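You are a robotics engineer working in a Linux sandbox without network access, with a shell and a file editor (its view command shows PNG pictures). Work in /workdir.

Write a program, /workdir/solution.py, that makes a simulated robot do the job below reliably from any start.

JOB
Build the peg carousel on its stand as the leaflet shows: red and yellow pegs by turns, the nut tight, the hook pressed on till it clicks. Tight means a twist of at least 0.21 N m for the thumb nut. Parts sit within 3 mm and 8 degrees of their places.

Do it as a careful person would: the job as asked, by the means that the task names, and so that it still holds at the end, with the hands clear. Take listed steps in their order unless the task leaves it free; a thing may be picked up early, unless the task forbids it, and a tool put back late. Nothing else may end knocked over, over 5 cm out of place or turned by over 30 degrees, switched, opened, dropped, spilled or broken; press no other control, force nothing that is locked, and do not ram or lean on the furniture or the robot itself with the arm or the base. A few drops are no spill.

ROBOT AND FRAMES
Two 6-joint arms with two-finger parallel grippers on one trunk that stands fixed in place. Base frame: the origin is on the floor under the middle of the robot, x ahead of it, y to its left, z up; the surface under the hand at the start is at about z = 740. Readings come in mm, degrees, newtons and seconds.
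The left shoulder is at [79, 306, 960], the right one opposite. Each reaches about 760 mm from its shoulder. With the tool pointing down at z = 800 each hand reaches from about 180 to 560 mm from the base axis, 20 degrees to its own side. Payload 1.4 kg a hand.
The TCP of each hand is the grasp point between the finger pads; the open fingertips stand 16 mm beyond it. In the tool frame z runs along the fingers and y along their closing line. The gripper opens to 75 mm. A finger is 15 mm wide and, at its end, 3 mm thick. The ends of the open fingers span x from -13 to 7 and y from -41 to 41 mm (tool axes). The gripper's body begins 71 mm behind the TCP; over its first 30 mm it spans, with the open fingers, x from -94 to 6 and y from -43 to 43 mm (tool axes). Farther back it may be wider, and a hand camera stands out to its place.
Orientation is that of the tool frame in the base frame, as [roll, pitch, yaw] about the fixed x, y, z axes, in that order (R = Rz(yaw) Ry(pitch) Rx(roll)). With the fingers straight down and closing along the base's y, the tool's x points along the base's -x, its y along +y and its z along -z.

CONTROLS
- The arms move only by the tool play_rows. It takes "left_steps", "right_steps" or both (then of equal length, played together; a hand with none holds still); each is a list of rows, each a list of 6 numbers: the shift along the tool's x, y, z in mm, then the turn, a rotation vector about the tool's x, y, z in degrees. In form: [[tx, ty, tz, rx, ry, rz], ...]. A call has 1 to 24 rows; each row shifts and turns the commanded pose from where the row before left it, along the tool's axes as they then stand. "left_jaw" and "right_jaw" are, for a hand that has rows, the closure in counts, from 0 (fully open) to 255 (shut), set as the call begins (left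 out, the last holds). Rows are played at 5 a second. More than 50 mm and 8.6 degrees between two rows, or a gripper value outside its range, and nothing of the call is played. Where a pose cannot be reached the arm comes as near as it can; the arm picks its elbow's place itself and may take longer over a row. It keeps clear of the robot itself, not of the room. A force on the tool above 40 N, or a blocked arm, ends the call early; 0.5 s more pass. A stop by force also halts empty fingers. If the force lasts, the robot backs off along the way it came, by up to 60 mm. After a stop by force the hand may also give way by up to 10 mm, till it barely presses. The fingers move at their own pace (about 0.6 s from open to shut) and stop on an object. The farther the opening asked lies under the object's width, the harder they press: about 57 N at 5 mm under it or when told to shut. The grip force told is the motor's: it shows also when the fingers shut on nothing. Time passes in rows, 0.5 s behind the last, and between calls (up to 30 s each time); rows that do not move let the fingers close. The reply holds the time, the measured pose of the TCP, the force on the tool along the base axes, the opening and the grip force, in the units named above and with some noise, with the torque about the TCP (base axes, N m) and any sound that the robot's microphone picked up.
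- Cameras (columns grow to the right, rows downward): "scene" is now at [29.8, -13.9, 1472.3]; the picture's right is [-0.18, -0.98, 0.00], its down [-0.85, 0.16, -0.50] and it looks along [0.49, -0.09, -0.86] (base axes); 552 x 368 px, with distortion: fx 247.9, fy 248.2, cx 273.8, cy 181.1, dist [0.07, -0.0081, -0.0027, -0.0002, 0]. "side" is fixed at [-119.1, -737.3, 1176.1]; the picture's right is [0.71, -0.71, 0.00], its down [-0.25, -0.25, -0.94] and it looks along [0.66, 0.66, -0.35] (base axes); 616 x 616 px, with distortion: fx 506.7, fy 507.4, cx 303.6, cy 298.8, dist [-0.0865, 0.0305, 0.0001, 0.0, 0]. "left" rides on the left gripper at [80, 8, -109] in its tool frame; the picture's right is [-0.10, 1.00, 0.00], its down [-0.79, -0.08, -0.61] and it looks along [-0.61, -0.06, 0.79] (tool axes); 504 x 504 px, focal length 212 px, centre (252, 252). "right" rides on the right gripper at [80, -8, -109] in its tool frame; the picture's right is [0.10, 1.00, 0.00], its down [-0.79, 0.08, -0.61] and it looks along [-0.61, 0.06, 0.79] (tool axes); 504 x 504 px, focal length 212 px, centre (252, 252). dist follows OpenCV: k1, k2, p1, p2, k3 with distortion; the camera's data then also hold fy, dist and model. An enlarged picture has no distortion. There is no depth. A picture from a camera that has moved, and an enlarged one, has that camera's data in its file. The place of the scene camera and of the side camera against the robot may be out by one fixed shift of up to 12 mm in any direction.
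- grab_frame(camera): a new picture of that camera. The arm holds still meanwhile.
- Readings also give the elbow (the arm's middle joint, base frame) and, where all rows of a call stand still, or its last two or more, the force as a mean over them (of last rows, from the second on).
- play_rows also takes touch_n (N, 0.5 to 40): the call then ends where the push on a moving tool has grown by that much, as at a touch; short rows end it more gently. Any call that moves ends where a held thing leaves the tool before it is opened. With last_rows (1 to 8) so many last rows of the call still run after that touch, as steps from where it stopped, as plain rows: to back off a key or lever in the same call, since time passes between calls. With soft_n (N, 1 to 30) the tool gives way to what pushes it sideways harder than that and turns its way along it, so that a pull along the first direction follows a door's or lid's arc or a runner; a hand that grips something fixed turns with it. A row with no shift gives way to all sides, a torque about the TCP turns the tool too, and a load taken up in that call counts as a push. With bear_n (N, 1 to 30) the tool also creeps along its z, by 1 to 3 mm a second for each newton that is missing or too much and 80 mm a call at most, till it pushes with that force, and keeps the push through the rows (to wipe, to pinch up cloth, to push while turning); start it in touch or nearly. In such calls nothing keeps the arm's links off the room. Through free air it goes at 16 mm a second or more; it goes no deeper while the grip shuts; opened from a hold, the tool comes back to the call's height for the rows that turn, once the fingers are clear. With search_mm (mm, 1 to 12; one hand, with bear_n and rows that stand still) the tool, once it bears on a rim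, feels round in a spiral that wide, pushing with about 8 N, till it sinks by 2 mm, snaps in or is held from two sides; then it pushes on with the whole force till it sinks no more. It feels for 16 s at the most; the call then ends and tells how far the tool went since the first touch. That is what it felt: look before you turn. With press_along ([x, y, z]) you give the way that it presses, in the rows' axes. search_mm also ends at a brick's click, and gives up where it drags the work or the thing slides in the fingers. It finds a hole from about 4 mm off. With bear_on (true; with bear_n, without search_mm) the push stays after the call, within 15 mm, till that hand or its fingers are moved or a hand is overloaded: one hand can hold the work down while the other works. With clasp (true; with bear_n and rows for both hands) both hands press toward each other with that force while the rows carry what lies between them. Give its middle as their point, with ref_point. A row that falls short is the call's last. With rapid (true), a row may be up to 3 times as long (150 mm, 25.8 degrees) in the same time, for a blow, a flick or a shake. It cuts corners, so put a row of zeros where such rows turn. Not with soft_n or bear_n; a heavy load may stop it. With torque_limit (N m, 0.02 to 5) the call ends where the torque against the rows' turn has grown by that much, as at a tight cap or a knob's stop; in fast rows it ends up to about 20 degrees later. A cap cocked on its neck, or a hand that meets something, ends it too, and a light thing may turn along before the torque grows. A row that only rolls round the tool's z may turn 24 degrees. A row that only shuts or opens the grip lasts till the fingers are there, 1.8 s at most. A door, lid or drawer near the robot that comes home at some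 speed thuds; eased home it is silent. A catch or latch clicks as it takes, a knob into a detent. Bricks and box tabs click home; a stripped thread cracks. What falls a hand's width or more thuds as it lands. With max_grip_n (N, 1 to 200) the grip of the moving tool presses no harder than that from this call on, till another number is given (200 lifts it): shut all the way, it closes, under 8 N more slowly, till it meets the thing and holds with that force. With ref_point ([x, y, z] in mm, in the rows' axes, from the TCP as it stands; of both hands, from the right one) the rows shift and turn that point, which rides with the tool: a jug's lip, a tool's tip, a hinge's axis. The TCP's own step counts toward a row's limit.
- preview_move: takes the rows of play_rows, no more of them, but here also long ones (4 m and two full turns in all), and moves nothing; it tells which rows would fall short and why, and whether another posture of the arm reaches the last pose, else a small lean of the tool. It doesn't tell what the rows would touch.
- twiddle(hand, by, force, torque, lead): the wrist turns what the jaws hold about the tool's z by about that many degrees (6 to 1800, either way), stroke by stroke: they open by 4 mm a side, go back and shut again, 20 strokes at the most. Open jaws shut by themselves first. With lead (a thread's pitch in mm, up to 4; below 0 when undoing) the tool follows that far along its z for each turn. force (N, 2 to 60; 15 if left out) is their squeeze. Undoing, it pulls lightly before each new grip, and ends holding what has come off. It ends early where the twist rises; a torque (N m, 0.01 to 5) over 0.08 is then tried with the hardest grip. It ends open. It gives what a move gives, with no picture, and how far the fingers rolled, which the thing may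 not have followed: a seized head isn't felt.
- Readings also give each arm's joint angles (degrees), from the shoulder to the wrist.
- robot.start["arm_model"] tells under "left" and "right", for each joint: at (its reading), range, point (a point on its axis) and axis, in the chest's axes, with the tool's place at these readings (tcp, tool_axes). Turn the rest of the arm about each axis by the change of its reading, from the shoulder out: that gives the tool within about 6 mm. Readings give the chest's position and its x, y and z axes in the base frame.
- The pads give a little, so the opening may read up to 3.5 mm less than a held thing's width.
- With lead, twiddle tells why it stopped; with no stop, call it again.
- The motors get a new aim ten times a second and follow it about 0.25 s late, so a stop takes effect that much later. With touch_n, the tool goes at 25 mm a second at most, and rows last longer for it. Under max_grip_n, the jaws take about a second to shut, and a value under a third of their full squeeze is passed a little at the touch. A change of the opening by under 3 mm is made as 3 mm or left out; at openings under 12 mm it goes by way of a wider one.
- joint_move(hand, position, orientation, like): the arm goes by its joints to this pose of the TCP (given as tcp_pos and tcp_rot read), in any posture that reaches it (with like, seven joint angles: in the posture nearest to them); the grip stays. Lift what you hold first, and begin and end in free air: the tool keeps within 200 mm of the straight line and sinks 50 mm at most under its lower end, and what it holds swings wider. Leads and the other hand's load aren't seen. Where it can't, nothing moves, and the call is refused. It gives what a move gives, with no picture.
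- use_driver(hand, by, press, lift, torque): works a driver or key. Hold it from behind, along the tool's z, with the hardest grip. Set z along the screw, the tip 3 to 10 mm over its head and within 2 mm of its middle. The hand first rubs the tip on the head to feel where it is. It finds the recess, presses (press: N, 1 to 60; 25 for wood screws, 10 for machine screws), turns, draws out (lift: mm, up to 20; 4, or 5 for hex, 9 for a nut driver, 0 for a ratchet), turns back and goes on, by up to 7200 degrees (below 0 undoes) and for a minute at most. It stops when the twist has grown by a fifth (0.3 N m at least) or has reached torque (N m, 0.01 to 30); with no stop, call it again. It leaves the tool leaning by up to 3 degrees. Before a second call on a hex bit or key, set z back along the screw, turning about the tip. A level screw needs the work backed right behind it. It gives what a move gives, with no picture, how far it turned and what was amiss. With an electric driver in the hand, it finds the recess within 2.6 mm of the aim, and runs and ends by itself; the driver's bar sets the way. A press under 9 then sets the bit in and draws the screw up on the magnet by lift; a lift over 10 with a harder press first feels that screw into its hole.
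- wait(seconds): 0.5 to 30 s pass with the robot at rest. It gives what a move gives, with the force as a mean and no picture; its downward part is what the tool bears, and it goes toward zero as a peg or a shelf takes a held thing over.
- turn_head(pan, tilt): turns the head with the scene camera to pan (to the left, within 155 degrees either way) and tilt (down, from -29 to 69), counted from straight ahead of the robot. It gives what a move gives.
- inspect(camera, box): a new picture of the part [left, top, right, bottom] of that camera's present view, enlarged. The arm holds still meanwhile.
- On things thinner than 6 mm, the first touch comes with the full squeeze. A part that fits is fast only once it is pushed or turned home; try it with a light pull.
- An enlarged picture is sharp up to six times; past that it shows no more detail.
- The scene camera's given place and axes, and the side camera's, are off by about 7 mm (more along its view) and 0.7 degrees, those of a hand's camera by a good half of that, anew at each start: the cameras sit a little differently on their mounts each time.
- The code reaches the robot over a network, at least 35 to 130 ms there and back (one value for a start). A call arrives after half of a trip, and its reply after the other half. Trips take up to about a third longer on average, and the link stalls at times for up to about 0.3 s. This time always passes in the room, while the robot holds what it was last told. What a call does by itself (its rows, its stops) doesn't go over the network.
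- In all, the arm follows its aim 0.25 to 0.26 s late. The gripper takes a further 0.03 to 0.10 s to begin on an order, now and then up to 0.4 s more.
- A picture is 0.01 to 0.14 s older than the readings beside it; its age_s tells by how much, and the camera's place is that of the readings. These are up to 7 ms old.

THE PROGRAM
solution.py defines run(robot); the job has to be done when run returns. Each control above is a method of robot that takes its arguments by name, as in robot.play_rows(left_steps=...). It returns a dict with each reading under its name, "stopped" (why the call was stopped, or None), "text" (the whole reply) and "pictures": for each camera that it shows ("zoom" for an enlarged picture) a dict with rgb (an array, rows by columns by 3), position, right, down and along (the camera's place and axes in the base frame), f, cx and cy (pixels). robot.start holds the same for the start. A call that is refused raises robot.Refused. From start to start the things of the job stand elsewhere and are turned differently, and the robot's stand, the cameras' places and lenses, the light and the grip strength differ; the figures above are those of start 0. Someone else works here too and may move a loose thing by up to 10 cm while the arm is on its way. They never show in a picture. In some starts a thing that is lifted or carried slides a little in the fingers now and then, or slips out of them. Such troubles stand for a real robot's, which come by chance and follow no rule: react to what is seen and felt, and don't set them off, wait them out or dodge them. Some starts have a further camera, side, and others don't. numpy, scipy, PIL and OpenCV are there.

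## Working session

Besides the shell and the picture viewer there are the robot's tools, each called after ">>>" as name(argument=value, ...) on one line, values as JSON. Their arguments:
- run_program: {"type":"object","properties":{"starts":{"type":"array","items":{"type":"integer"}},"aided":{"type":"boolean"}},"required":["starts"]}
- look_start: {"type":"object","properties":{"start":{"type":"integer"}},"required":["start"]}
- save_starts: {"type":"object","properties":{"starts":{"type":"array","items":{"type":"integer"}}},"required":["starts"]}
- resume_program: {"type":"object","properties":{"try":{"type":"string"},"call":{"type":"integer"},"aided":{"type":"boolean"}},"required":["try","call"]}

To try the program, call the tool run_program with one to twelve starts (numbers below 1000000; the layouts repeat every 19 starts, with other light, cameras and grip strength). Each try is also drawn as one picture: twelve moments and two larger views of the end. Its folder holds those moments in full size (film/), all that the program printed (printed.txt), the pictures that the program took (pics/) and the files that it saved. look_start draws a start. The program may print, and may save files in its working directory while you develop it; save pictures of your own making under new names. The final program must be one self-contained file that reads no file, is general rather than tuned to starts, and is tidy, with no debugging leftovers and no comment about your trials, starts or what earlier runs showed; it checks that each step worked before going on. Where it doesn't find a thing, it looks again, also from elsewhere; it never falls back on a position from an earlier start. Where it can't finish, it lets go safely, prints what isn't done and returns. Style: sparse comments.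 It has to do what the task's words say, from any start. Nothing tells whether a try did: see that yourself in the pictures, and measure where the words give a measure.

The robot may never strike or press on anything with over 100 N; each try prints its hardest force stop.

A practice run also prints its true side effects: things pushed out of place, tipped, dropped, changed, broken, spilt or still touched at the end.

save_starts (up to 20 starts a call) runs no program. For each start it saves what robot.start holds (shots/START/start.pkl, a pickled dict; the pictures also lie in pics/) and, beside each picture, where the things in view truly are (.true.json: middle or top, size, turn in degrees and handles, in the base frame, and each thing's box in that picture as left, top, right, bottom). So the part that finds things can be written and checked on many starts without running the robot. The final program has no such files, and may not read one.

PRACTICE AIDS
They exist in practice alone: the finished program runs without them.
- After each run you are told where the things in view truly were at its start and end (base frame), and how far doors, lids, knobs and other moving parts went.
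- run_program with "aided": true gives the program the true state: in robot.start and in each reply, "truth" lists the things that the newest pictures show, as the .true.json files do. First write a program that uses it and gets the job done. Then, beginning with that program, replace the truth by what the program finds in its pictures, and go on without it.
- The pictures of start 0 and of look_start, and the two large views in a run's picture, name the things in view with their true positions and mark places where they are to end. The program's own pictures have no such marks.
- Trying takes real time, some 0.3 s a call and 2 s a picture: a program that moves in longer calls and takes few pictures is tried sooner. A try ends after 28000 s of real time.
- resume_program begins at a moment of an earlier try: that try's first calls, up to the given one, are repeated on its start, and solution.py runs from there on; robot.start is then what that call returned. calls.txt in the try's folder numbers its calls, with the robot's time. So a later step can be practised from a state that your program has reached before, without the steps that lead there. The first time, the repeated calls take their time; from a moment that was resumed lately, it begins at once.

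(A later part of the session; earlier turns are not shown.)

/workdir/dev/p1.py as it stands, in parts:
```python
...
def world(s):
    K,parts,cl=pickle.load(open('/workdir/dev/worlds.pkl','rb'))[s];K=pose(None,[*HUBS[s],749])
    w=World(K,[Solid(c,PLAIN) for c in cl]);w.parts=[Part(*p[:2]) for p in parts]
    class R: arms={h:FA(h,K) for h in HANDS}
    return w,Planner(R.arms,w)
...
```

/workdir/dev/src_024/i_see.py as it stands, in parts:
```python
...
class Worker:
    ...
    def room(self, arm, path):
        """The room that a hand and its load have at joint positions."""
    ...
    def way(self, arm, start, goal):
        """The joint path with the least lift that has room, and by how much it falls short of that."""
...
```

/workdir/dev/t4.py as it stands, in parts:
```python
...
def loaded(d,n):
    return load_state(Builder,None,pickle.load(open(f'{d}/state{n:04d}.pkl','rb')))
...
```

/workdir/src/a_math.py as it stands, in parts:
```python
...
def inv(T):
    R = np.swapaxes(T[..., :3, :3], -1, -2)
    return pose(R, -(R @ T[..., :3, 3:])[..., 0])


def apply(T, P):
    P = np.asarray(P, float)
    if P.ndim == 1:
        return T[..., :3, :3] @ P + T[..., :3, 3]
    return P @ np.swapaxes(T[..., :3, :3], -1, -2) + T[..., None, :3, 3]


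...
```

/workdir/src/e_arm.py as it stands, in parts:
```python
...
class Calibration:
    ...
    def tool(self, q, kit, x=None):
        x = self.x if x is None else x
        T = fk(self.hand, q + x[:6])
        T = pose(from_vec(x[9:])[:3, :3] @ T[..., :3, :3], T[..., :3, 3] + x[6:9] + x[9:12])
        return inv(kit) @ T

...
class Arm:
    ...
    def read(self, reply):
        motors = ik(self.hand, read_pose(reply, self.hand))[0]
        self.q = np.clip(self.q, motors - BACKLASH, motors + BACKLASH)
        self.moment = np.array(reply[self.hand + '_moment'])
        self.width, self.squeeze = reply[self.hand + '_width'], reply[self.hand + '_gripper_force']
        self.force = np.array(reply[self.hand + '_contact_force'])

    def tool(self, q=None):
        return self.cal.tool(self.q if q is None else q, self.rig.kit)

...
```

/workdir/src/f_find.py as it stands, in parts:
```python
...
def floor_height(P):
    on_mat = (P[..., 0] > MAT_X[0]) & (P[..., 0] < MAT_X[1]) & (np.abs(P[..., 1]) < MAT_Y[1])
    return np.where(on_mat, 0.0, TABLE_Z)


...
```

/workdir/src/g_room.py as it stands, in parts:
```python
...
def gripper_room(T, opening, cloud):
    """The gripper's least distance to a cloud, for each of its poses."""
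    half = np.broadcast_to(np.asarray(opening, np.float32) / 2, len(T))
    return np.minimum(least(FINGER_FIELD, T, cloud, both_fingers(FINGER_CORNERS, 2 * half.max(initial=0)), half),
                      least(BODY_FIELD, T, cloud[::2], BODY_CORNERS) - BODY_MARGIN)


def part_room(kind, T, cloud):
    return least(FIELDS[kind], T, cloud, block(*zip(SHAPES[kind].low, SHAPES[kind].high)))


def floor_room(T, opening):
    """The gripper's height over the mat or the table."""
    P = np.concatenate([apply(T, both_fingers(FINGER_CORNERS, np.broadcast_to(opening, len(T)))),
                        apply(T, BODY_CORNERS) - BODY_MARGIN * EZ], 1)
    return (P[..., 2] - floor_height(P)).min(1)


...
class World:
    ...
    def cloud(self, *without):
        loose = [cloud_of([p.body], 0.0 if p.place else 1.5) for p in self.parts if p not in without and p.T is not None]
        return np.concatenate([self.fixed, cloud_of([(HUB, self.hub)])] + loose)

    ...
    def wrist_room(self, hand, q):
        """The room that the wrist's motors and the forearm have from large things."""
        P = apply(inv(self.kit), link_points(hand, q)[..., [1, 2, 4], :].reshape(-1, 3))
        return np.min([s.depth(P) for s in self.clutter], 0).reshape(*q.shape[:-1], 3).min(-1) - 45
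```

```bash
cd /workdir; cat src/h_route.py; cat dev/t4.py
```

```text
# ---------------------------------------------------------------- plans

HOP, PASS, DETOUR, HAND_GAP = 1.3, 1.4, 6.0, 5.0
OPENINGS = (20.0, 9.0)
COMPASS = rot(EZ, np.arange(0, 360, 22.5)) @ EX
EXITS = np.r_[[EZ], unit(COMPASS + 1.7 * EZ), unit(COMPASS + 0.7 * EZ), unit(COMPASS + 0.15 * EZ)]
STABLE = {'arm': [0], 'red': [1, 2], 'yellow': [1, 2], 'cover': [0], 'nut': [0], 'hook': [1, 2]}
SLOTS = np.array([pose(rot(EZ, yaw), [x, y, RACK_TOP]) for x in RACK_X for y in range(-330, -205, 15) for yaw in (90.0, 270.0)])


def hanging(T):
    return (np.abs(T[..., 2, 3] - RACK_TOP) < 3) & (T[..., 2, 2] > 0.9)


def steady(kind, T):
    """Whether a part stays as it is when it is let go on the mat."""
    return (T[..., 2, :3] @ np.array([rest[2, :3] for rest, _ in RESTS[kind]]).T).max(-1) > 0.99


class Leg:
    """What a hand does next with a part: fit it, stop with it on the mat, pass it on, or just take it and see."""

    def __init__(self, cost=NEVER, h=0, g=0, action='take', target=None, detail=None):
        self.cost, self.hand, self.g, self.action, self.target, self.detail = cost, HANDS[h], g, action, target, detail

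    def __lt__(self, other):
        return self.cost < other.cost


class Planner:
    """Judges tool poses by the arms' reach, by the room round them and by what has failed there."""

    def __init__(self, arms, world):
        self.arms, self.world, self.rng, self.failed = arms, world, np.random.default_rng(0), {hand: [] for hand in HANDS}

    def reach(self, hand, T, rise=0.0):
        """The cost of a hand's posture at tool poses, also when backed off and lifted."""
        cost = sum((1.2 * (unlike(T, X) < 1) for X in self.failed[hand]), np.zeros(len(T)))
        for X, weight in ((T, 1.0), (backed(T, LOOK_BACK), 0.2), (shifted(T, rise * EZ), 0.5)):
            k = np.flatnonzero(np.isfinite(cost))
            q, margin = self.arms[hand].joints(X[k])
            strain = 1.2 * np.exp(-np.maximum(margin, 0) / 8) + 0.5 * np.exp((26 - np.maximum(q[:, 2], 26)) / 20)
            cost[k] += np.where(margin > 2, weight * strain, NEVER)
            if X is T:
                cost += 0.1 * (q[:, 5] / 90) ** 2 + 0.6 * (1 + T[:, 2, 2])
                fine = np.isfinite(cost)
                cost[fine] += np.where(self.world.wrist_room(hand, q[fine]) > 10, 0, NEVER)
        return cost

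    def access(self, T, width, cloud):
        """The cost of the tight spots on the way to tool poses, and the opening to come with."""
        cost, opening = np.full(len(T), NEVER), width + OPENINGS[0]
        shut = np.minimum(gripper_room(T, width, cloud), 8.0)
        for extra, price in zip(OPENINGS, (0, 0.35)):
            room = np.minimum(floor_room(T, width + extra) * 2 + 1, shut)
            for back in (0, 8, 20, 36, LOOK_BACK):
                todo = np.flatnonzero((room > 1.2) & (cost > price + 0.1))
                if len(todo):
                    room[todo] = np.minimum(room[todo], gripper_room(backed(T[todo], back), width[todo] + extra, cloud))
            new = np.where((room > 1.2) & (cost > price + 0.1), price + 1.5 * ((8 - room) / 7) ** 2, NEVER)
            cost, opening = np.minimum(cost, new), np.where(new < cost, width + extra, opening)
        fine = np.flatnonzero(np.isfinite(cost))
        if len(fine):
            cost[fine] += 0.7 * (least(SIGHT_FIELD, T[fine], cloud[::2], SIGHT.points) < 0)
        return cost, opening

    def exits(self, part, cloud):
        """The shifts that take a lying part clear without catching on anything, the steepest first."""
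        steps, found = np.arange(0, 76, 5.0), []
        for way in EXITS:
            room = part_room(part.kind, shifted(np.array([part.T] * len(steps)), steps[:, None] * way), cloud)
            clear = (room > 8) & (steps >= 30)
            end = clear.argmax() if clear.any() else len(steps) - 1
            if room[:end + 1].min() > min(room[0], 1.0) - 1.7 and room[end] > 3:
                found.append(way * steps[end])
                if way[2] == 1 or len(found) == 4:
                    break
        return found

    def lifts(self, part, T, width, cloud):
        """For each tool pose, the shift that takes the part clear, or zeros."""
        lifts = np.zeros((len(T), 3))
        for way in self.exits(part, cloud):
            k = np.flatnonzero(~lifts.any(1))
            for share in (0.3, 0.6, 1.0):
                k = k[gripper_room(shifted(T[k], share * way), width[k], cloud) > 0.5]
            lifts[k] = way
        return lifts

    def takes(self, part, cloud):
        """For each hand and grasp, the cost of taking a part up."""
        grasps = GRASPS[part.kind]
        cost = Stops(self, grasps, part.T[None], 30, cloud).checked(0) + grasps.cost
        g = np.flatnonzero(np.isfinite(cost).any(0))
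        cost[:, g[~self.lifts(part, part.T @ grasps.T[g], grasps.width[g], cloud).any(1)]] = NEVER
        return cost

    def spots(self, part, rests, cloud, count=100):
        """Free places on the mat or in the rack where a part may be put down, and a cost for each."""
        rng, n = self.rng, 1500
        T = pose(rot(EZ, rng.uniform(0, 360, n)), np.c_[rng.uniform(-170, 110, n), rng.uniform(-370, 370, n), np.zeros(n)])
        T = T @ np.array(rests)[np.arange(n) % len(rests)]
        T = np.concatenate([part.spots[~hanging(part.spots)], T])
        P = apply(T, block(*zip(part.shape.low, part.shape.high)))
        T = T[(floor_height(P - 8 * EX) == 0).all(1) & (floor_height(P) == 0).all(1) & (np.linalg.norm(P[..., :2], axis=2).min(1) > 105)]
        T = T[part_room(part.kind, T, cloud) > 12][:count]
        others = [p for p in self.world.loose() if p is not part]
        if part.kind in PEGS:
            T = np.r_[SLOTS[part_room(part.kind, SLOTS, cloud_of([(HUB, STILL)] + [p.body for p in others])) > 10], T]
        apart = np.linalg.norm(apply(T, part.shape.centre)[:, None] - np.array([p.centre for p in others] + [ORIGIN]), axis=2)
        crowd = np.exp(-(apart / 70) ** 2).sum(1)
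        return T, np.where(hanging(T), 0.3 * crowd, 1.5 * crowd + 2.0 * ~steady(part.kind, T))

    def meeting(self, left, right, cloud):
        """The cost and the pose of a part in the air at which both hands have it by these grasps."""
        wrists = unit(apply(left, -TOOL_OFFSET) - apply(right, -TOOL_OFFSET))
        ways = [unit([x, 1, z]) for x in (-0.5, 0, 0.5) for z in (-0.45, 0, 0.45)]
        R = np.concatenate([rot(way, np.arange(0.0, 360, 15)) @ swing(wrists, way) for way in ways])
        middle = apply(inv(self.world.kit), ORIGIN)[1]
        spots = np.array([[x, middle + y, z] for x in (-135, -70) for y in (-70, 0, 70) for z in (120, 170, 235)])
        X = pose(R, spots[:, None] - R @ (left[:3, 3] + right[:3, 3]) / 2).reshape(-1, 4, 4)
        cost = 0.3 * self.reach('left', X @ left) + 0.3 * self.reach('right', X @ right) + np.repeat(spots[:, 2] - 120, len(R)) / 250
        best = np.argsort(cost)[:150]
        best = best[np.isfinite(cost[best])]
        for T in (left, backed(left, LOOK_BACK), right, backed(right, LOOK_BACK)):
            best = best[np.minimum(gripper_room(X[best] @ T, 50, cloud), floor_room(X[best] @ T, 50)) > 16]
        return (cost[best[0]], X[best[0]]) if len(best) else (NEVER, None)


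class Stops:
    """The cost of each hand and grasp at some poses of a part. Obstacles are looked at only when asked for."""

    def __init__(self, planner, grasps, poses, rise, cloud, wanted=True):
        self.planner, self.grasps, self.poses, self.cloud = planner, grasps, poses, cloud
        self.cost = np.full((len(poses), 2, len(grasps)), NEVER, np.float32)
        self.known = np.zeros((len(poses), len(grasps)), bool)
        n, g = np.nonzero((poses[:, 2, :3] @ grasps.T[:, :3, 2].T < -0.15) & wanted)
        T = poses[n] @ grasps.T[g]
        for h, hand in enumerate(HANDS):
            self.cost[n, h, g] = planner.reach(hand, T, np.broadcast_to(rise, (len(poses), 1))[n])
        n, g = np.nonzero(np.isfinite(self.cost).any(1))
        low = floor_room(poses[n] @ grasps.T[g], grasps.width[g] + OPENINGS[1]) < 0.1
        self.cost[n[low], :, g[low]] = NEVER

    def check(self, n, g):
        n, g = np.unique(np.c_[n, g][~self.known[n, g]], axis=0).T
        if len(n):
            self.cost[n, :, g] += self.planner.access(self.poses[n] @ self.grasps.T[g], self.grasps.width[g], self.cloud)[0][:, None]
            self.known[n, g] = True

    def checked(self, n):
        g = np.flatnonzero(np.isfinite(self.cost[n]).any(0))
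        self.check(np.full(len(g), n), g)
        return self.cost[n]

    def best(self, start):
        """The least total cost, with its pose, hand and grasp."""
        for _ in range(30):
            total = (self.cost + start).ravel()
            order = np.flatnonzero(np.isfinite(total))
            if not len(order):
                break
            order = order[np.argsort(total[order])]
            n, h, g = np.unravel_index(order, self.cost.shape)
            done = self.known[n, g]
            k = done.argmax()
            if done[k] and total[order[k]] < total[order[0]] + 0.15:
                return total[order[k]], n[k], h[k], g[k]
            self.check(n[~done][:80], g[~done][:80])
        total = np.where(self.known[:, None], self.cost + start, NEVER)
        return (total.min(), *np.unravel_index(total.argmin(), total.shape))


class Route:
    """The ways of taking a part, lying or held, to one of some goal poses."""

    def __init__(self, planner, part, goals, holder=None):
        self.planner, self.part, self.goals, self.grasps = planner, part, goals, GRASPS[part.kind]
        self.cloud = planner.world.cloud(part)
        if holder:
            self.grasps = self.grasps.with_grip(holder.grip, holder.width, holder.grade)
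            start = np.full((2, len(self.grasps)), NEVER)
            start[HANDS.index(holder.hand), -1] = 0
        else:
            start = planner.takes(part, self.cloud)
        rough = np.where(self.grasps.grade == ROUGH, start, NEVER)
        self.unsure = Leg(rough.min() + HOP + 2.2, *np.unravel_index(rough.argmin(), rough.shape))
        self.start = np.where(self.grasps.grade == ROUGH, NEVER, start)
        self.end, self.backs, self.hop = None, {}, HOP + 0.25 * max(part.moves - bool(holder), 0)

    def first_leg(self, aside=False):
        """The first leg of the cheapest way. A part that goes aside is only put down where it can be had later."""
        if not np.isfinite(self.start).any():
            return self.unsure
        part = self.part
        if aside:
            self.cloud = np.r_[self.cloud, CAROUSELS[part.kind]]
        drops = np.tile(DROPS[part.kind], len(self.goals))[:, None]
        goals = shifted(np.repeat(self.goals, len(DROPS[part.kind]), 0), drops * EZ)
        self.end = Stops(self.planner, self.grasps, goals, HOVER[part.kind] - drops, self.planner.world.cloud(part), self.grasps.grade == SURE)
        self.end.cost += drops[..., None] / 25
        if aside:
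            return min(self.by_stop(NEVER, 0.0), self.unsure)
        cost, n, h, g = self.end.best(self.start)
        best = Leg(cost, h, g, 'fit', n // len(DROPS[part.kind]), drops[n, 0])
        if best.cost > self.start.min() + self.hop + 0.6:
            best = min(best, self.by_stop(best.cost, 0.8))
        if best.cost > self.start.min() + PASS + 0.9 and part.kind not in ('nut', 'cover'):
            best = min(best, self.by_passing(best.cost))
        return min(best, self.unsure)

    def by_stop(self, limit, rack_cost):
        grasps, start, part = self.grasps, self.start, self.part
        rests = [RESTS[part.kind][n][0] for n in STABLE[part.kind]]
        if part.kind == 'arm':
            rests.append(max((T for T, _ in RESTS['arm']), key=lambda T: T[2, :3] @ part.lay[2, :3]))
        if part.T is None and not steady(part.kind, part.lay):
            rests.append(resting(part.kind, part.lay[:3, :3]))
        spots, crowding = self.planner.spots(part, rests, self.cloud)
        crowding += rack_cost * hanging(spots)
        detour = DETOUR * (1 + hanging(spots) * (rack_cost > 0))
        onward = self.end.cost.min(0) + grasps.cost
        sparse = (np.arange(len(grasps)) % 3 == 0) & (grasps.cost < 1.2) & (grasps.grade != ROUGH)
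        wanted = np.isfinite(start).any(0) & (start.min(0) < start.min() + 2) | np.isfinite(onward).any(0) & sparse
        middle = Stops(self.planner, grasps, spots, np.where(hanging(spots), HOVER['red'], 30)[:, None], self.cloud, wanted)
        bound = (middle.cost + start).min((1, 2)) + self.hop + crowding
        bound += np.minimum((middle.cost + onward).min((1, 2)), detour + middle.cost.min((1, 2)))
        best, order = Leg(limit), np.argsort(bound)
        for s in np.r_[order[hanging(spots[order])][:4], order[~hanging(spots[order])][:10]]:
            if bound[s] < best.cost - 0.1:
                there = middle.checked(s)
                h, g = np.unravel_index((start + there).argmin(), there.shape)
                cost = start[h, g] + there[h, g] + self.hop + crowding[s] + min(self.end.best(there + grasps.cost)[0], detour[s] + there.min())
                best = min(best, Leg(cost, h, g, 'stop', spots[s]))
        if best.action != 'stop':
            return Leg()
        part.spots = np.r_[[best.target], part.spots[:3]]
        return best

    def beside(self, g, wanted):
        """The cost of each wanted grasp while the other hand has the part by grasp g."""
        grasps, T = self.grasps, self.grasps.T[g]
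        cost = np.full(len(grasps), NEVER)
        k = np.flatnonzero(wanted & (grasps.cost < 1.2) & (grasps.grade != ROUGH) & (grasps.T[:, :3, 2] @ T[:3, 2] < 0.45))
        k = k[::len(k) // 400 + 1]
        cloud = np.r_[gripper_cloud(T, grasps.width[g] + 6), gripper_cloud(backed(T, 25), grasps.width[g] + 12)[::3]]
        room = np.full(len(k), HAND_GAP + 10)
        for back in (0, 20, 45):
            todo = room > HAND_GAP
            room[todo] = np.minimum(room[todo], gripper_room(backed(grasps.T[k[todo]], back), grasps.width[k[todo]] + 14, cloud))
        cost[k] = np.where(room > HAND_GAP, grasps.cost[k] + ((HAND_GAP + 10 - room) / 10) ** 2, NEVER)
        return cost

    def handed_back(self, h):
        """For each grasp of the other hand, the cost of passing the part to hand h and fitting it."""
        if h not in self.backs:
            grasps, mine = self.grasps, np.arange(2)[:, None] == h
            ends = grasps.varied(np.where(mine, self.end.cost.min(0) + grasps.cost, NEVER), 4)
            self.backs[h] = PASS + np.min([self.beside(g, True) + self.end.best(
                np.where(mine & (unlike(grasps.T, grasps.T[g]) < 0.5), grasps.cost, NEVER))[0] for _, g in ends], 0)
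        return self.backs[h]

    def laid_down(self):
        """For each grasp, about the cost of laying the part down, taking it anew and fitting it."""
        grasps, flat = self.grasps, False
        for n in STABLE[self.part.kind]:
            T = RESTS[self.part.kind][n][0] @ grasps.T
            flat |= (T[:, 2, 2] < -0.8) & (floor_room(T, grasps.width + OPENINGS[1]) > 1)
        return np.where(flat, self.end.best(np.where(flat, grasps.cost, NEVER))[0] + self.hop + 1.5 + DETOUR * self.part.passed, NEVER)

    def by_passing(self, limit):
        """Hand the part over. The other hand then fits it, lays it down or hands it back."""
        grasps, best = self.grasps, Leg(limit)
        onward, laid = self.end.cost.min(0), self.laid_down()
        for h, g in grasps.varied(self.start, 7):
            base, there = self.start[h, g] + PASS, np.full(onward.shape, NEVER)
            for then, least_cost in (('fit', onward[1 - h].min()), ('lay', laid.min()), ('pass', PASS + onward[h].min())):
                if base + least_cost > best.cost - 0.4:
                    continue
                rest = np.where(np.isfinite(onward[1 - h]), 0, NEVER) if then == 'fit' else laid if then == 'lay' else self.handed_back(h)
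                there[1 - h] = self.beside(g, np.isfinite(rest)) + rest
                for _ in range(4):
                    cost, taker = self.end.best(there)[::3] if then == 'fit' else (there.min(), there[1 - h].argmin())
                    if base + cost >= best.cost:
                        break
                    effort, X = self.planner.meeting(*grasps.T[[g, taker] if h == 0 else [taker, g]], self.cloud)
                    best = min(best, Leg(base + cost + effort, h, g, 'pass', X, taker))
                    if effort < 0.8:
                        break
                    there[:, unlike(grasps.T, grasps.T[taker]) < 1] = NEVER
        return best if best.action == 'pass' else Leg()


# ---------------------------------------------------------------- sliding a part that can't be grasped

RUN_UP = 6.0
TIPS = both_fingers(rectangle((-5, 7), (0, 2.8), TIP), 0)
LEANS = np.array([rot(EZ, way) @ rot(EY, -tilt) @ DOWN @ rot(EZ, roll) for tilt in (0, 14, 28, 42, 52, 59)
                  for way in range(0, 360 if tilt else 1, 15) for roll in range(0, 360, 30 if tilt else 15)])


def strokes(part):
    """Yields a point for the fingertips, a way, and the part's pose after each 5 mm of that way.

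    The cover is drawn along by its top, any other part is pushed from behind."""
    P = apply(part.T, SKINS[part.shape])
    middle, inertia = P.mean(0), P[:, :2].var(0).sum()
    for way in COMPASS:
        if part.kind == 'cover':
            for touch in apply(part.T, np.r_[circle(10.5, 15.3, 4), circle(32, 3.2, 6)]):
                yield touch, way, shifted(np.array([part.T] * 27), np.arange(27)[:, None] * 5 * way)
            continue
        for aside in np.array([0, -1, 1, -2, 2, -3, 3, -4.5, 4.5, -6, 6]) * np.sqrt(inertia) / 4:
            near = P[np.abs((P - middle) @ np.cross(EZ, way) - aside) < 4]
            if len(near):
                touch, poses = middle + aside * np.cross(EZ, way) + ((near - middle) @ way).min() * way, [part.T]
                touch[2] = max(near[:, 2].min() + 1, floor_height(touch - RUN_UP * way) + 2.5, floor_height(touch) + 2.5)
                while len(poses) < 23 and gap(poses[-1], part.T)[1] < 80:
                    at, centre = apply(poses[-1] @ inv(part.T), np.array([touch, middle]))
                    lever = (at - centre) * [1, 1, 0]
                    turn = np.degrees(np.cross(lever, 5 * way)[2] / (inertia + lever @ lever))
                    poses.append(shifted(turned(poses[-1], rot(EZ, turn), at), 5 * way))
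                yield touch, way, np.array(poses)


def finger_stroke(planner, part, touch, way, length, cloud):
    """The cheapest way for shut fingers to make a stroke: the cost, the hand and its pose at the first touch."""
    pushing = part.kind != 'cover'
    tips = TIPS @ np.swapaxes(LEANS, 1, 2)
    share = np.exp(tips @ (way * pushing - EZ) / 1.5)[..., None]
    T = pose(LEANS, touch - np.c_[((share * tips).sum(1) / share.sum(1))[:, :2], tips[..., 2].min(1)])
    start, end = shifted(T, -RUN_UP * way if pushing else 3 * EZ), shifted(T, way * length)
    cost = np.array([planner.reach(hand, start, 20) + 0.5 * planner.reach(hand, end, 20) for hand in HANDS])
    k = np.flatnonzero(np.isfinite(cost).any(0))
    for back in (0, 15):
        k = k[gripper_room(backed(start[k], back), 0, cloud_of([part.body])) > 1.0]
    room = np.full(len(T), 8.0)
    for X in ([backed(X, back) for back in (0, 15, 35, LOOK_BACK) for X in (start, end)]
              + [shifted(T, way * d) for d in np.arange(0, length, 7.0)]):
        if len(k):
            room[k] = np.minimum(room[k], np.minimum(gripper_room(X[k], 0, cloud), 4 * floor_room(X[k], 0)))
            k = k[room[k] > 2]
    if not len(k):
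        return NEVER, None, None
    cost = cost[:, k] + (8 - room[k]) / 6
    h, n = np.unravel_index(cost.argmin(), cost.shape)
    return cost[h, n], HANDS[h], T[k[n]]


def plan_slide(planner, part):
    """How to slide a part to where it can be grasped: a hand, its pose at the first touch and a shift; or None."""
    cloud, own = planner.world.cloud(part), SKINS[part.shape][::3]
    snug = min(part_room(part.kind, part.T[None], cloud)[0], 2)
    options, ends, costs = [], [], []
    for touch, way, poses in strokes(part):
        P = apply(poses, own)
        height = (P[..., 2] - floor_height(P)).min(1)
        inside = (P[..., :2] > [MAT_X[0] - 5, WORK_Y[0] + 20]).all((1, 2)) & (P[..., :2] < [WORK_X[1], WORK_Y[1] - 20]).all((1, 2))
        rub = snug - part_room(part.kind, poses, cloud)
        for n in {min(n, len(poses) - 1) for n in (4, 7, 11, 18, 26)}:
            if inside[n] and height[:n + 1].min() > min(height[0], 0) - 2:
                options.append((touch, way, 5.0 * n))
                ends.append(poses[n])
                costs.append(n / 30 + gap(poses[n], part.T)[1] / 60 + 3.0 * (rub[:n + 1].max() > 1.5))
    grasps = GRASPS[part.kind]
    grasps = grasps[planner.rng.permutation(len(grasps))[:800]]
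    stops = Stops(planner, grasps, np.array(ends), 30, np.r_[cloud, CAROUSELS[part.kind]])
    worth = grasps.cost + 2.0 * (grasps.grade == ROUGH)
    shoulders = apply(inv(planner.world.kit), np.array(list(ARM_BASE.values())))
    far = np.linalg.norm(apply(np.array(ends), part.shape.centre)[:, None, :2] - shoulders[:, :2], axis=2).min(1)
    hopeless = DETOUR + np.abs(far - 450) / 50 - np.array([length for *_, length in options]) / 100
    bound = costs + np.minimum((stops.cost + worth).min((1, 2)), hopeless)
    best = (NEVER, None)
    for s in np.argsort(bound):
        if bound[s] > best[0] - 0.5:
            break
        cost = costs[s] + min((stops.checked(s) + worth).min(), hopeless[s])
        if cost < best[0] - 0.5:
            touch, way, length = options[s]
            effort, hand, T = finger_stroke(planner, part, touch, way, length, cloud)
            best = min(best, (cost + effort, (hand, T, way * length)), key=lambda b: b[0])
    note('slide', part.kind, '%.1f' % best[0], best[1] and (best[1][0], best[1][1][:3, 2], apply(inv(part.T) @ best[1][1], TIP * EZ), best[1][2]))  #DBG
    return best[1]
exec(open('/workdir/dev/lib.py').read())
_n=note
exec(open('/workdir/dev/xp.py').read().replace("Rig.call = _counted",""))
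def note(*a,**k): print(*a)
def loaded(d,n):
    return load_state(Builder,None,pickle.load(open(f'{d}/state{n:04d}.pkl','rb')))
if __name__=='__main__':
  w=loaded(rundir(1,24),int(sys.argv[1]))
  part=[p for p in w.world.parts if p.place][-1]
  for arm in w.arms.values():
    points=apply(part.T,SKINS[part.shape][::20])
    rays = POSTS @ arm.mount[:3, :3] @ GAZE
    n = np.repeat(np.flatnonzero((rays[:, 2] < -0.22) & (rays[:, 2] > -0.75)), 3)
    rays, distance = rays[n], np.resize([280.0, 360, 450], len(n))
    eyes = points.mean(0) - rays * distance[:, None]
    q, margin = arm.joints(pose(POSTS[n], eyes - POSTS[n] @ arm.mount[:3, 3]))
    links = link_points(arm.hand, q)[:, 2:]
    a=margin>6;b=a&((links[..., 0] > 230) | (np.abs(links[..., 1]) > 280)).all(1)
    print(arm.hand,arm.q,len(n),a.sum(),b.sum())
    Q=q[b];T=arm.tool(Q);other=w.other(arm)
    cloud=np.r_[w.world.cloud(),gripper_cloud(other.tool(),other.width)]
    apart = np.linalg.norm(link_points(arm.hand, Q)[:, :, None] - link_points(other.hand, other.q), axis=-1).min((1, 2))
    for name,r in dict(g=gripper_room(T, arm.width, cloud), f=floor_room(T, arm.width), w=w.world.wrist_room(arm.hand, Q), a=(apart - 120) / 2).items(): print('  ',name,(r>19).sum(),np.percentile(r,[10,50,90]) if len(r) else '')
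```

```bash
cd /workdir; cat src/a_math.py | sed -n 60,170p; grep -n "def share" -B25 -A45 src/d_vision.py | sed -n 1,130p
```

```text
    return pose(R, about - R @ about) @ T


def from_vec(v):
    v = np.asarray(v, float)
    return pose(Rotation.from_rotvec(np.radians(v[..., 3:])).as_matrix(), v[..., :3])


def to_vec(T):
    return np.concatenate([T[..., :3, 3], np.degrees(Rotation.from_matrix(T[..., :3, :3]).as_rotvec())], -1)


def gap(A, B):
    """Distance (mm) and angle (degrees) between two poses."""
    v = to_vec(inv(A) @ B)
    return np.linalg.norm(v[:3]), np.linalg.norm(v[3:])


def blend(A, B, s):
    v = to_vec(inv(A) @ B)
    return A @ from_vec(np.multiply.outer(s, v))


def unit(v):
    v = np.asarray(v, float)
    return v / np.maximum(np.linalg.norm(v, axis=-1, keepdims=True), 1e-12)


def angle(a, b):
    return np.degrees(np.arccos(np.clip(np.sum(unit(a) * unit(b), -1), -1, 1)))


def swing(a, b):
    """The smallest rotation that takes direction a to direction b."""
    axis = np.cross(a, b)
    if np.linalg.norm(axis) < 1e-9:
        axis = np.cross(a, EX if abs(a[0]) < 0.9 else EY)
    return rot(unit(axis), angle(a, b))


def wrap(deg):
    return (np.asarray(deg) + 180) % 360 - 180


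# ---------------------------------------------------------------- arm kinematics
# Joints: base turn, shoulder, elbow, wrist pitch, wrist swing (0 = straight), roll.

SHOULDER_OUT, UPPER_ARM, FOREARM, FOREARM_BEND, WRIST = 20.0, 264.0, 252.24, 13.76, 74.0
TOOL_OFFSET = np.array([44.0, 0.0, 166.3])
ARM_BASE = {'left': np.array([60.0, 300.0, 960.0]), 'right': np.array([60.0, -300.0, 960.0])}
LOW, HIGH = np.array([-120, -60, 26.0, -87, -87, -117]), np.array([120, 115, 160.0, 87, 87, 117])


def arm_chain(hand, q):
    """Tool pose and the points shoulder, elbow, wrist pitch, wrist centre."""
    q = np.asarray(q, float)
    R1 = rot(EZ, q[..., 0])
    shoulder = ARM_BASE[hand] + R1 @ (SHOULDER_OUT * EX)
    elbow = shoulder + R1 @ rot(EY, q[..., 1]) @ (UPPER_ARM * EZ)
    pitch = elbow + R1 @ rot(EY, q[..., 1] + q[..., 2] - FOREARM_BEND) @ (FOREARM * EZ)
    R4 = R1 @ rot(EY, q[..., 1] + q[..., 2] + q[..., 3])
    wrist = pitch + R4 @ (WRIST * EZ)
    R = R4 @ rot(EX, q[..., 4]) @ rot(EZ, q[..., 5])
    return pose(R, wrist + R @ TOOL_OFFSET), np.stack([shoulder, elbow, pitch, wrist], -2)


def link_points(hand, q):
    """Points along the forearm and in the wrist's motors."""
    T, joints = arm_chain(hand, q * np.array([1, 1, 1, 1, 1, 0]))
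    elbow, pitch, wrist = np.moveaxis(joints[..., 1:, :], -2, 0)
    return np.stack([elbow, (elbow + pitch) / 2, pitch, wrist, wrist - 60 * T[..., :3, 0]], -2)


def fk(hand, q):
    return arm_chain(hand, q)[0]


def ik(hand, T, zero=0.0):
    """Joint readings (elbow up) and the margin in degrees to the nearest limit; below 0 is out of reach."""
    R = T[..., :3, :3]
    w = T[..., :3, 3] - R @ TOOL_OFFSET - ARM_BASE[hand]
    q0 = np.degrees(np.arctan2(w[..., 1], w[..., 0]))
    M = rot(EZ, -q0) @ R
    q4 = np.degrees(np.arcsin(np.clip(-M[..., 1, 2], -1, 1)))
    q5 = np.degrees(np.arctan2(M[..., 1, 0], M[..., 1, 1]))
    total = np.arctan2(M[..., 0, 2], M[..., 2, 2])
    r = np.hypot(w[..., 0], w[..., 1]) - SHOULDER_OUT - WRIST * np.sin(total)
    z = w[..., 2] - WRIST * np.cos(total)
    d = np.hypot(r, z)
    bend = np.arccos(np.clip((d * d - UPPER_ARM ** 2 - FOREARM ** 2) / (2 * UPPER_ARM * FOREARM), -1, 1))
    q1 = np.degrees(np.arctan2(r, z) - np.arctan2(FOREARM * np.sin(bend), UPPER_ARM + FOREARM * np.cos(bend)))
    q2 = np.degrees(bend) + FOREARM_BEND
    q = np.stack([q0, q1, q2, wrap(np.degrees(total) - q1 - q2), q4, q5], -1) - zero
    margin = np.minimum(q - LOW, HIGH - q).min(-1)
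    return q, np.where(d > UPPER_ARM + FOREARM, margin + UPPER_ARM + FOREARM - d, margin)


def read_pose(reply, hand):
    return pose(Rotation.from_euler('xyz', reply[hand + '_tcp_rot'], degrees=True).as_matrix(),
                reply[hand + '_tcp_pos'])


def read_joints(reply, hand):
    a = np.array(reply[hand + '_joint angles'], float)
    s = -1 if hand == 'left' else 1
    return np.array([s * a[0], a[1], a[3], a[4], s * (a[5] - 90), s * a[6]])


def joints_told(hand, q):
    s = -1 if hand == 'left' else 1
    return [float(v) for v in (s * q[0], q[1], 0, q[2], q[3], 90 + s * q[4], s * q[5])]
39-        d = (np.asarray(uv, float) - self.c) / self.f
40-        return np.concatenate([d, np.ones(d.shape[:-1] + (1,))], -1) @ self.T[:3, :3].T
41-
42-    def on_plane(self, uv, z):
43-        d = self.ray(uv)
44-        return self.T[:3, 3] + d * ((z - self.T[2, 3]) / np.minimum(d[..., 2:], -1e-3))
45-
46-    def mat_colours(self):
47-        """The colours at a grid of places on the mat that no hand hides."""
48-        P = np.array([[x, y, 0] for x in np.linspace(*MAT_X, 42)[2:-2] for y in np.linspace(*MAT_Y, 90)[2:-2]])
49-        C = apply(inv(self.T), P)
50-        C = C[(C[:, 2] > 30) & self.inside(self.project(C))]
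51-        C = C[~self.blocked(C)]
52-        u, v = np.round(self.project(C)).astype(int).T
53-        colours = self.image[v, u]
54-        return colours[np.ptp(colours * self.gains, axis=1) < 0.27 * colours.max(1)]
55-
56-    def blocked(self, C):
57-        """Which points (camera frame) the things that ride with the camera hide."""
58-        hidden = np.zeros(len(C), bool)
59-        for shape, M in self.blind:
60-            Mi = inv(M)
61-            hidden |= shape.hides(apply(Mi, C), Mi[:3, 3], 1.5)
62-        return hidden
63-
64:    def share(self, colour):
65-        """How much each pixel looks like a material, from 0 to 1."""
66-        if 'hsv' not in self.maps:
67-            clipped = ramp(self.image.min(2, keepdims=True), 215, 250)
68-            hsv = cv2.cvtColor(self.image * (self.gains + (1 - self.gains) * clipped), cv2.COLOR_RGB2HSV)
69-            mat = self.mat_colours()
70-            level = np.percentile(mat.mean(1), 45) if len(mat) > 12 else 115.0
71-            self.maps['hsv'] = hsv[..., 0], hsv[..., 1], hsv[..., 2], level
72-        if colour not in self.maps:
73-            h, s, v, level = self.maps['hsv']
74-            neutral = ramp(s, 0.24, 0.14)
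75-            self.maps[colour] = {
76-                TEAL: lambda: ramp(np.abs(h - 182), 38, 26) * ramp(s, 0.2, 0.42),
77-                RED: lambda: ramp(np.abs(wrap(h)), 17, 11) * ramp(s, 0.3, 0.5),
78-                YELLOW: lambda: ramp(h, 38, 43) * ramp(h + 50 * s, 65, 72) * ramp(h, 80, 70) * ramp(s, 0.19, 0.26),
79-                WOOD: lambda: ramp(h, 14, 22) * ramp(h + 50 * s, 72, 65) * ramp(s + ramp(v, 190, 225) * 0.1, 0.2, 0.3),
80-                WHITE: lambda: ramp(s - ramp(v, 1.6 * level, 2 * level) * 0.03, 0.135, 0.085)
81-                * ramp(v, min(1.15 * level, 200), min(1.45 * level, 230)),
82-                BLACK: lambda: ramp(s, 0.45, 0.3) * (0.75 * ramp(v / level, 0.92, 0.68) + 0.25 * ramp(v / level, 0.5, 0.38)),
83-                DARK: lambda: ramp(s, 0.45, 0.3) * ramp(v, 1.1 * level, 0.8 * level),
84-                MAT: lambda: neutral * ramp(v, 1.5 * level, 1.25 * level),
85-                PLAIN: lambda: np.ones_like(v),
86-            }[colour]().astype(np.float32)
87-        return self.maps[colour]
88-
89-    def shaded(self, colour):
90-        """This view with a material's test relaxed for faces that the light doesn't reach."""
91-        share, view = self.share(colour), copy.copy(self)
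92-        _, s, v, _ = self.maps['hsv']
93-        shade = 0.5 * ramp(s, 0.3, 0.2) * ramp(v, 45, 70) if colour == WHITE else 0.8 * ramp(v, 55, 35)
94-        view.maps = {**self.maps, colour: np.maximum(share, shade).astype(np.float32)}
95-        return view
96-
97-
98-def sample(image, uv):
99-    uv = uv.astype(np.float32)
100-    return cv2.remap(image, uv[..., 0], uv[..., 1], cv2.INTER_LINEAR, borderMode=cv2.BORDER_REPLICATE)
101-
102-
103-def visible_edges(view, shape, T, others=(), most=500):
104-    """Indices of the shape's edge points that the view should show, and which of them are on its outline."""
105-    M = inv(view.T) @ T
106-    eye = inv(M)[:3, 3]
107-    ray = unit(eye - shape.P)
108-    a, b = (ray * shape.n1).sum(1), (ray * shape.n2).sum(1)
109-    rim = (a * b < 0) | (shape.flat & (shape.colour == MAT))
```

```bash
cd /workdir; for s in 0 3 4 5 6 7 9 11 15 17; do echo "== $s"; grep -E "TROUBLE" runs/026_start$s/out.txt | cut -c1-110 | awk '{k=$0; sub(/^[0-9]+ [0-9]+s /,"",k); if(k==p){n++} else {if(p!="")print f, (n>1?"x"n:""); f=$0; n=1; p=k}} END{print f,(n>1?"x"n:"")}'; done
```

```text
== 0
415 690s TROUBLE the fingers do not get round a arm  x2
520 826s TROUBLE no way on with a arm  
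527 839s TROUBLE the left hand stopped short: stopped in row 7 (left hand): the arm was blocked (hand on somet 
854 1341s TROUBLE the nut is not seen on the stud  x12
1118 1699s TROUBLE the fingers do not get round the nut  
1140 1727s TROUBLE the nut is not seen on the stud  x8
== 3
289 472s TROUBLE the right hand stopped short: out of reach  
391 627s TROUBLE a nut is not where it was  
597 920s TROUBLE the left hand stopped short: stopped in row 19 (left hand): the held thing left the tool; the 
627 985s TROUBLE the nut is not seen on the stud  x4
727 1161s TROUBLE the left hand stopped short: stopped in row 14 (left hand): the held thing left the tool; th 
933 1466s TROUBLE the fingers do not get round a red  x2
1059 1644s TROUBLE the fingers do not get round a yellow  x2
1087 1680s TROUBLE the left hand stopped short: out of reach  x13
== 4
611 1009s TROUBLE the nut is not seen on the stud  x8
891 1379s TROUBLE the fingers do not get round the nut  
916 1407s TROUBLE the nut is not seen on the stud  x7
1132 1644s TROUBLE the fingers do not get round the nut  
1218 1747s TROUBLE the left hand stopped short: out of reach  x8
== 5
261 467s TROUBLE the right hand stopped short: out of reach  
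543 914s TROUBLE the fingers missed a part  
== 6
259 444s TROUBLE no free way  x24
292 528s TROUBLE the right hand stopped short: out of reach  
== 7
172 309s TROUBLE a arm is not where it was  
314 514s TROUBLE the fingers missed a part  x4
411 644s TROUBLE a arm is not where it was  x2
453 704s TROUBLE the fingers missed a part  x4
564 848s TROUBLE a arm is not where it was  
587 881s TROUBLE the fingers missed a part  x3
655 977s TROUBLE a arm is not where it was  
684 1026s TROUBLE the right hand stopped short: out of reach  
754 1138s TROUBLE a arm does not sit  
772 1190s TROUBLE a arm is not where it was  x6
892 1459s TROUBLE the fingers missed a part  
== 9
100 184s TROUBLE a arm is not where it was  x3
569 948s TROUBLE the fingers missed a part  
578 956s TROUBLE no arm is seen  x21
== 11
419 674s TROUBLE the nut is not seen on the stud  x25
== 15
220 397s TROUBLE the right hand stopped short: out of reach  
917 1534s TROUBLE a hand does not see what the other offers  x2
== 17
50 91s TROUBLE no way on with a yellow  
363 619s TROUBLE no free way  x8
404 691s TROUBLE the right hand stopped short: out of reach  
758 1321s TROUBLE no free way  x15
```

```bash
cd /workdir; export OMP_NUM_THREADS=1; grep -n "" runs/026_start6/out.txt | sed -n '/^[0-9]*:23[0-9] /,/^[0-9]*:26[0-9] /p' | cut -c1-190 | head -30; cat > /tmp/t.py <<'E'
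import sys
exec(open('/workdir/dev/t4.py').read().split("if __name__")[0])
for d,n in (('runs/026_start6',259),('runs/026_start17',363),('runs/026_start17',758)):
    w=loaded(d,n)
    for arm in w.arms.values():
        print(arm.hand,arm.q.round(),arm.width,arm.held and arm.held.kind, w.room(arm,arm.q[None]))
        if arm.held:
            T=arm.tool(arm.q[None]);cloud=w.world.cloud()
            X=T@inv(arm.grip);P=apply(X,arm.held.shape.corners)
            print(' g',gripper_room(T,arm.width,cloud),floor_room(T,arm.width),w.world.wrist_room(arm.hand,arm.q[None]),part_room(arm.held.kind,X,cloud),(P[...,2]-floor_height(P)).min(1),X[0,:3,3])
E
python3 /tmp/t.py
```

```text
143:234 405s anchor 0.85 [ 0.09 -0.53 -0.    0.   -0.    0.18] ('0.80 1.0', array([ 0.43, -0.38, -0.15])) ('0.97 0.4', array([-0.08, -0.07, -0.  ])) 
144:234 405s held arm ['0.78'] [-2.05  0.25 -0.27 -0.2  -2.36 -0.02] 0.85 1.0 0.72 1.0  [v070] [v071]
145:234 405s enter ('arm', 270) left 0.9 q2 60 [0.85 0.52] [ 0.03 -0.09  1.12] [ 0.13 -3.92 -2.01] [-0.52 -0.67  0.66  0.99  0.67 -0.05] [-9.4 -5.3 -0.5] 
146:235 406s down [-0.13  0.17  0.55  0.58  0.36 -0.07] [ 0.8 -0.4  1.8] 
147:239 410s anchor 0.81 [ 0.28 -0.16  0.    0.   -0.   -0.02] ('0.78 1.0', array([ 0.86, -0.22, -0.1 ])) ('0.84 1.0', array([ 0.46, -0.25,  0.14])) 
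148:239 410s sits ('arm', 270) 0.86 [-0.58 -0.44 -0.21  0.1   2.32 -0.29]  [v072] [v073]
149:239 410s STATE 239 real 812 
150:239 410s plan arm [103. 125.   7.]  left take 4.8 cpu 0.4 
151:239 410s plan arm [160. 346.   6.]  left pass 5.7 cpu 0.7 
152:239 410s travel right 37 -7.5 [-95. -10. 105.  80.   0.   0.] 
153:242 424s travel left 26 -39.8 [-12.  51.  69.  41.   5.  81.] 
154:245 430s look left sup 0.94 0.94 n 307 tries 0 doubt 4 [ 0.25  0.55  0.08 -0.08  0.21  0.14]  [v074]
155:246 430s examine arm mean 0.86 sup 0.86 0 [0.7  1.49 0.06 0.51 0.89 0.52]  [v075]
156:255 440s at 0.6 [ 0.4  -0.68  0.11 -0.01 -0.09 -0.08] [-3.4 -0.3 -0.3] 
157:256 440s refit arm [  0.86   0.11 226.  ] [ 1.07  0.6   0.63 -0.06  0.7   0.14]  [v076]
158:257 442s grip width 11.3 of 16.2 [-0.25 -1.43  0.14  0.   -0.89 -0.16] 
159:259 444s held arm ['0.77', '0.46'] [  0.16  -3.71   0.95 -17.74  -2.21   4.4 ] 0.77 1.0  [v077]
160:259 444s plan arm held  left stop 1.8 cpu 0.3 
161:259 444s travel left 16 13.0 [-35.  29. 109.  38.   6.  65.] 
162:259 444s TROUBLE no free way 
163:259 444s STATE 259 real 863 
164:259 444s plan arm held aside left stop 1.9 cpu 0.5 
165:259 444s travel left 37 13.0 [-20.  27. 114.  41.  -8. -95.] 
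166:259 444s TROUBLE no free way 
167:259 444s STATE 259 real 864 
168:259 444s plan arm held aside left stop 1.9 cpu 0.4 
169:259 444s travel left 15 13.0 [-14.  24. 119.  38.   7.  91.] 
170:259 444s TROUBLE no free way 
171:259 444s STATE 259 real 865 
172:259 444s plan arm held aside left stop 2.4 cpu 0.5 
left [-13.  59.  60.  43.   4.  81.] 11.3 arm [22.66]
 g [94.] [31.92] [90.63] [99.] [22.66] [101.7  176.03  34.11]
right [-95. -11. 105.  80.  -0.  -0.] 20.4 None [94.]
left [ 12.  47.  78.  57. -14. -97.] 11.2 arm [28.65]
 g [94.] [34.26] [68.79] [99.] [28.65] [ 72.92 171.38  40.93]
right [-95. -10. 105.  80.   0.  -0.] 25.5 None [94.]
left [-22.  48.  76.  53.  10.  69.] 7.3 hook [10.48]
 g [14.8] [31.11] [78.88] [10.48] [28.47] [   1.17 -120.88   41.42]
right [-95. -11. 105.  80.   0.   0.] 37.2 None [94.]
```

```bash
cd /workdir; export OMP_NUM_THREADS=1; cat > /tmp/t.py <<'E'
import sys
exec(open('/workdir/dev/t4.py').read().split("if __name__")[0])
for d,n,goal in (('runs/026_start6',259,[-35,29,109,38,6,65]),('runs/026_start17',363,None),('runs/026_start17',758,None)):
    w=loaded(d,n)
    if goal is None:
        l=[l for l in open(d+'/out.txt') if l.startswith('%d '%n) and 'travel' in l][0]; print(l)
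        goal=[float(x) for x in l.split('[')[1].split(']')[0].split()]
    arm=w.arms['left']
    short,path=w.way(arm,arm.q,np.array(goal,float))
    path=np.r_[[arm.q],path]
    T=arm.tool(path);cloud=w.world.cloud()
    X=T@inv(arm.grip);P=apply(X,arm.held.shape.corners)
    print(short)
    print(np.c_[gripper_room(T,arm.width,cloud),floor_room(T,arm.width),w.world.wrist_room(arm.hand,path),part_room(arm.held.kind,X,cloud),(P[...,2]-floor_height(P)).min(1),X[:,:3,3], w.room(arm,path)].round())
E
python3 /tmp/t.py
```

```text
13.0
[[  94.   32.   91.   99.   23.  102.  176.   34.   23.]
 [  94.   44.   99.   12.   35.   96.  177.   47.   12.]
 [  94.   61.  110.    0.   51.   87.  179.   63.    0.]
 [  94.   79.  126.    9.   70.   75.  180.   81.    9.]
 [  94.   97.  147.   99.   87.   56.  179.   99.   87.]
 [  94.  110.  171.   99.  100.   32.  173.  112.   94.]
 [  94.  111.  195.   99.  101.    5.  160.  113.   94.]
 [  94.  108.  210.   99.   98.  -24.  146.  110.   94.]
 [  94.  105.  210.   99.   95.  -55.  135.  106.   94.]
 [  94.  101.  187.   99.   91.  -86.  127.  102.   91.]
 [  94.   98.  166.   99.   87. -117.  122.   98.   87.]
 [  94.   93.  163.   99.   83. -147.  120.   94.   83.]
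 [  94.   89.  158.   99.   78. -175.  120.   89.   78.]
 [  94.   73.  142.   99.   62. -183.  109.   73.   62.]
 [  94.   59.  131.   99.   48. -171.   97.   59.   48.]
 [  94.   49.  143.   99.   38. -158.   88.   49.   38.]
 [  94.   40.  152.   99.   29. -149.   82.   40.   29.]]
363 619s travel left 23 15.0 [-14.  13. 120.  38.  -6. -44.] 

15.0
[[  86.   34.   69.   98.   29.   73.  171.   41.   29.]
 [  86.   46.   79.   11.   40.   65.  170.   53.   11.]
 [  86.   60.   92.   -1.   54.   55.  167.   67.   -1.]
 [  86.   76.  109.    4.   70.   41.  164.   83.    4.]
 [  86.   93.  129.   98.   87.   25.  160.   99.   86.]
 [  86.  109.  151.   98.  104.    6.  153.  115.   86.]
 [  86.  123.  176.   98.  118.  -15.  143.  130.   86.]
 [  86.  134.  202.   98.  129.  -37.  130.  140.   86.]
 [  86.  136.  208.   98.  130.  -47.  116.  141.   86.]
 [  86.  135.  208.   98.  129.  -55.  103.  140.   86.]
 [  86.  134.  207.   98.  127.  -63.   90.  138.   86.]
 [  86.  133.  195.   98.  125.  -72.   78.  136.   86.]
 [  86.  131.  183.   98.  123.  -81.   67.  133.   86.]
 [  86.  128.  170.   98.  120.  -91.   56.  130.   86.]
 [  86.  124.  156.   98.  116. -102.   47.  126.   86.]
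 [  86.  121.  143.   98.  112. -112.   38.  122.   86.]
 [  86.  116.  131.   98.  108. -122.   30.  118.   86.]
 [  86.  112.  119.   98.  103. -131.   24.  113.   86.]
 [  86.  108.  125.   98.   99. -123.   14.  110.   86.]
 [  86.  104.  148.   98.   96.  -98.    4.  106.   86.]
 [  86.  100.  171.   98.   91.  -75.   -3.  102.   86.]
 [  86.   95.  165.   98.   86.  -55.   -8.   96.   86.]
 [  86.   89.  160.   98.   80.  -39.  -12.   91.   80.]
 [  86.   83.  154.   13.   75.  -26.  -15.   85.   13.]]
758 1321s travel left 30 17.9 [-17.  27. 115.  45.  41. -73.] 

17.9966299533844
[[  15.   31.   79.   10.   28.    1. -121.   41.   10.]
 [  16.   31.   80.    9.   29.   -2. -124.   43.    9.]
 [  18.   31.   82.    7.   29.   -6. -128.   44.    7.]
 [  19.   32.   84.    5.   30.  -10. -132.   46.    5.]
 [  21.   32.   86.    3.   30.  -14. -137.   48.    3.]
 [  19.   33.   88.   -0.   31.  -19. -142.   51.   -0.]
 [  12.   34.   91.   -2.   32.  -23. -148.   54.   -2.]
 [   6.   35.   94.   -2.   34.  -27. -154.   57.   -2.]
 [   0.   37.   97.   -3.   36.  -31. -160.   61.   -3.]
 [  -3.   39.  100.    1.   38.  -34. -166.   64.   -3.]
 [  -3.   41.  103.    7.   40.  -37. -173.   68.   -3.]
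 [  -4.   44.  107.    7.   42.  -40. -179.   73.   -4.]
 [  -3.   47.  111.    6.   45.  -41. -185.   77.   -3.]
 [  -3.   51.  115.    7.   49.  -42. -191.   81.   -3.]
 [  -1.   54.  119.   11.   52.  -43. -196.   85.   -1.]
 [   3.   58.  123.   98.   56.  -43. -201.   89.    3.]
 [   9.   61.  128.   98.   59.  -42. -205.   92.    9.]
 [  12.   65.  132.   98.   63.  -41. -208.   95.   12.]
 [  14.   69.  136.   98.   67.  -40. -211.   98.   14.]
 [  17.   74.  141.   98.   70.  -38. -212.  100.   17.]
 [  17.   78.  145.   98.   74.  -37. -214.  102.   17.]
 [  14.   82.  150.   98.   77.  -35. -214.  103.   14.]
 [  12.   86.  154.   98.   80.  -34. -214.  104.   12.]
 [  12.   88.  158.   98.   83.  -32. -213.  104.   12.]
 [  16.   88.  162.   98.   85.  -31. -212.  104.   16.]
 [  18.   88.  166.   98.   87.  -31. -211.  104.   18.]
 [  20.   89.  170.   98.   89.  -30. -209.  103.   20.]
 [  20.   90.  173.   98.   91.  -30. -207.  102.   20.]
 [  20.   91.  176.   98.   92.  -30. -206.  101.   20.]
 [  20.   92.  177.   98.   91.  -30. -204.  101.   20.]
 [  21.   93.  177.   98.   90.  -31. -202.  100.   21.]
 [  94.   94.  177.   98.   89.  -31. -201.   99.   89.]]
```

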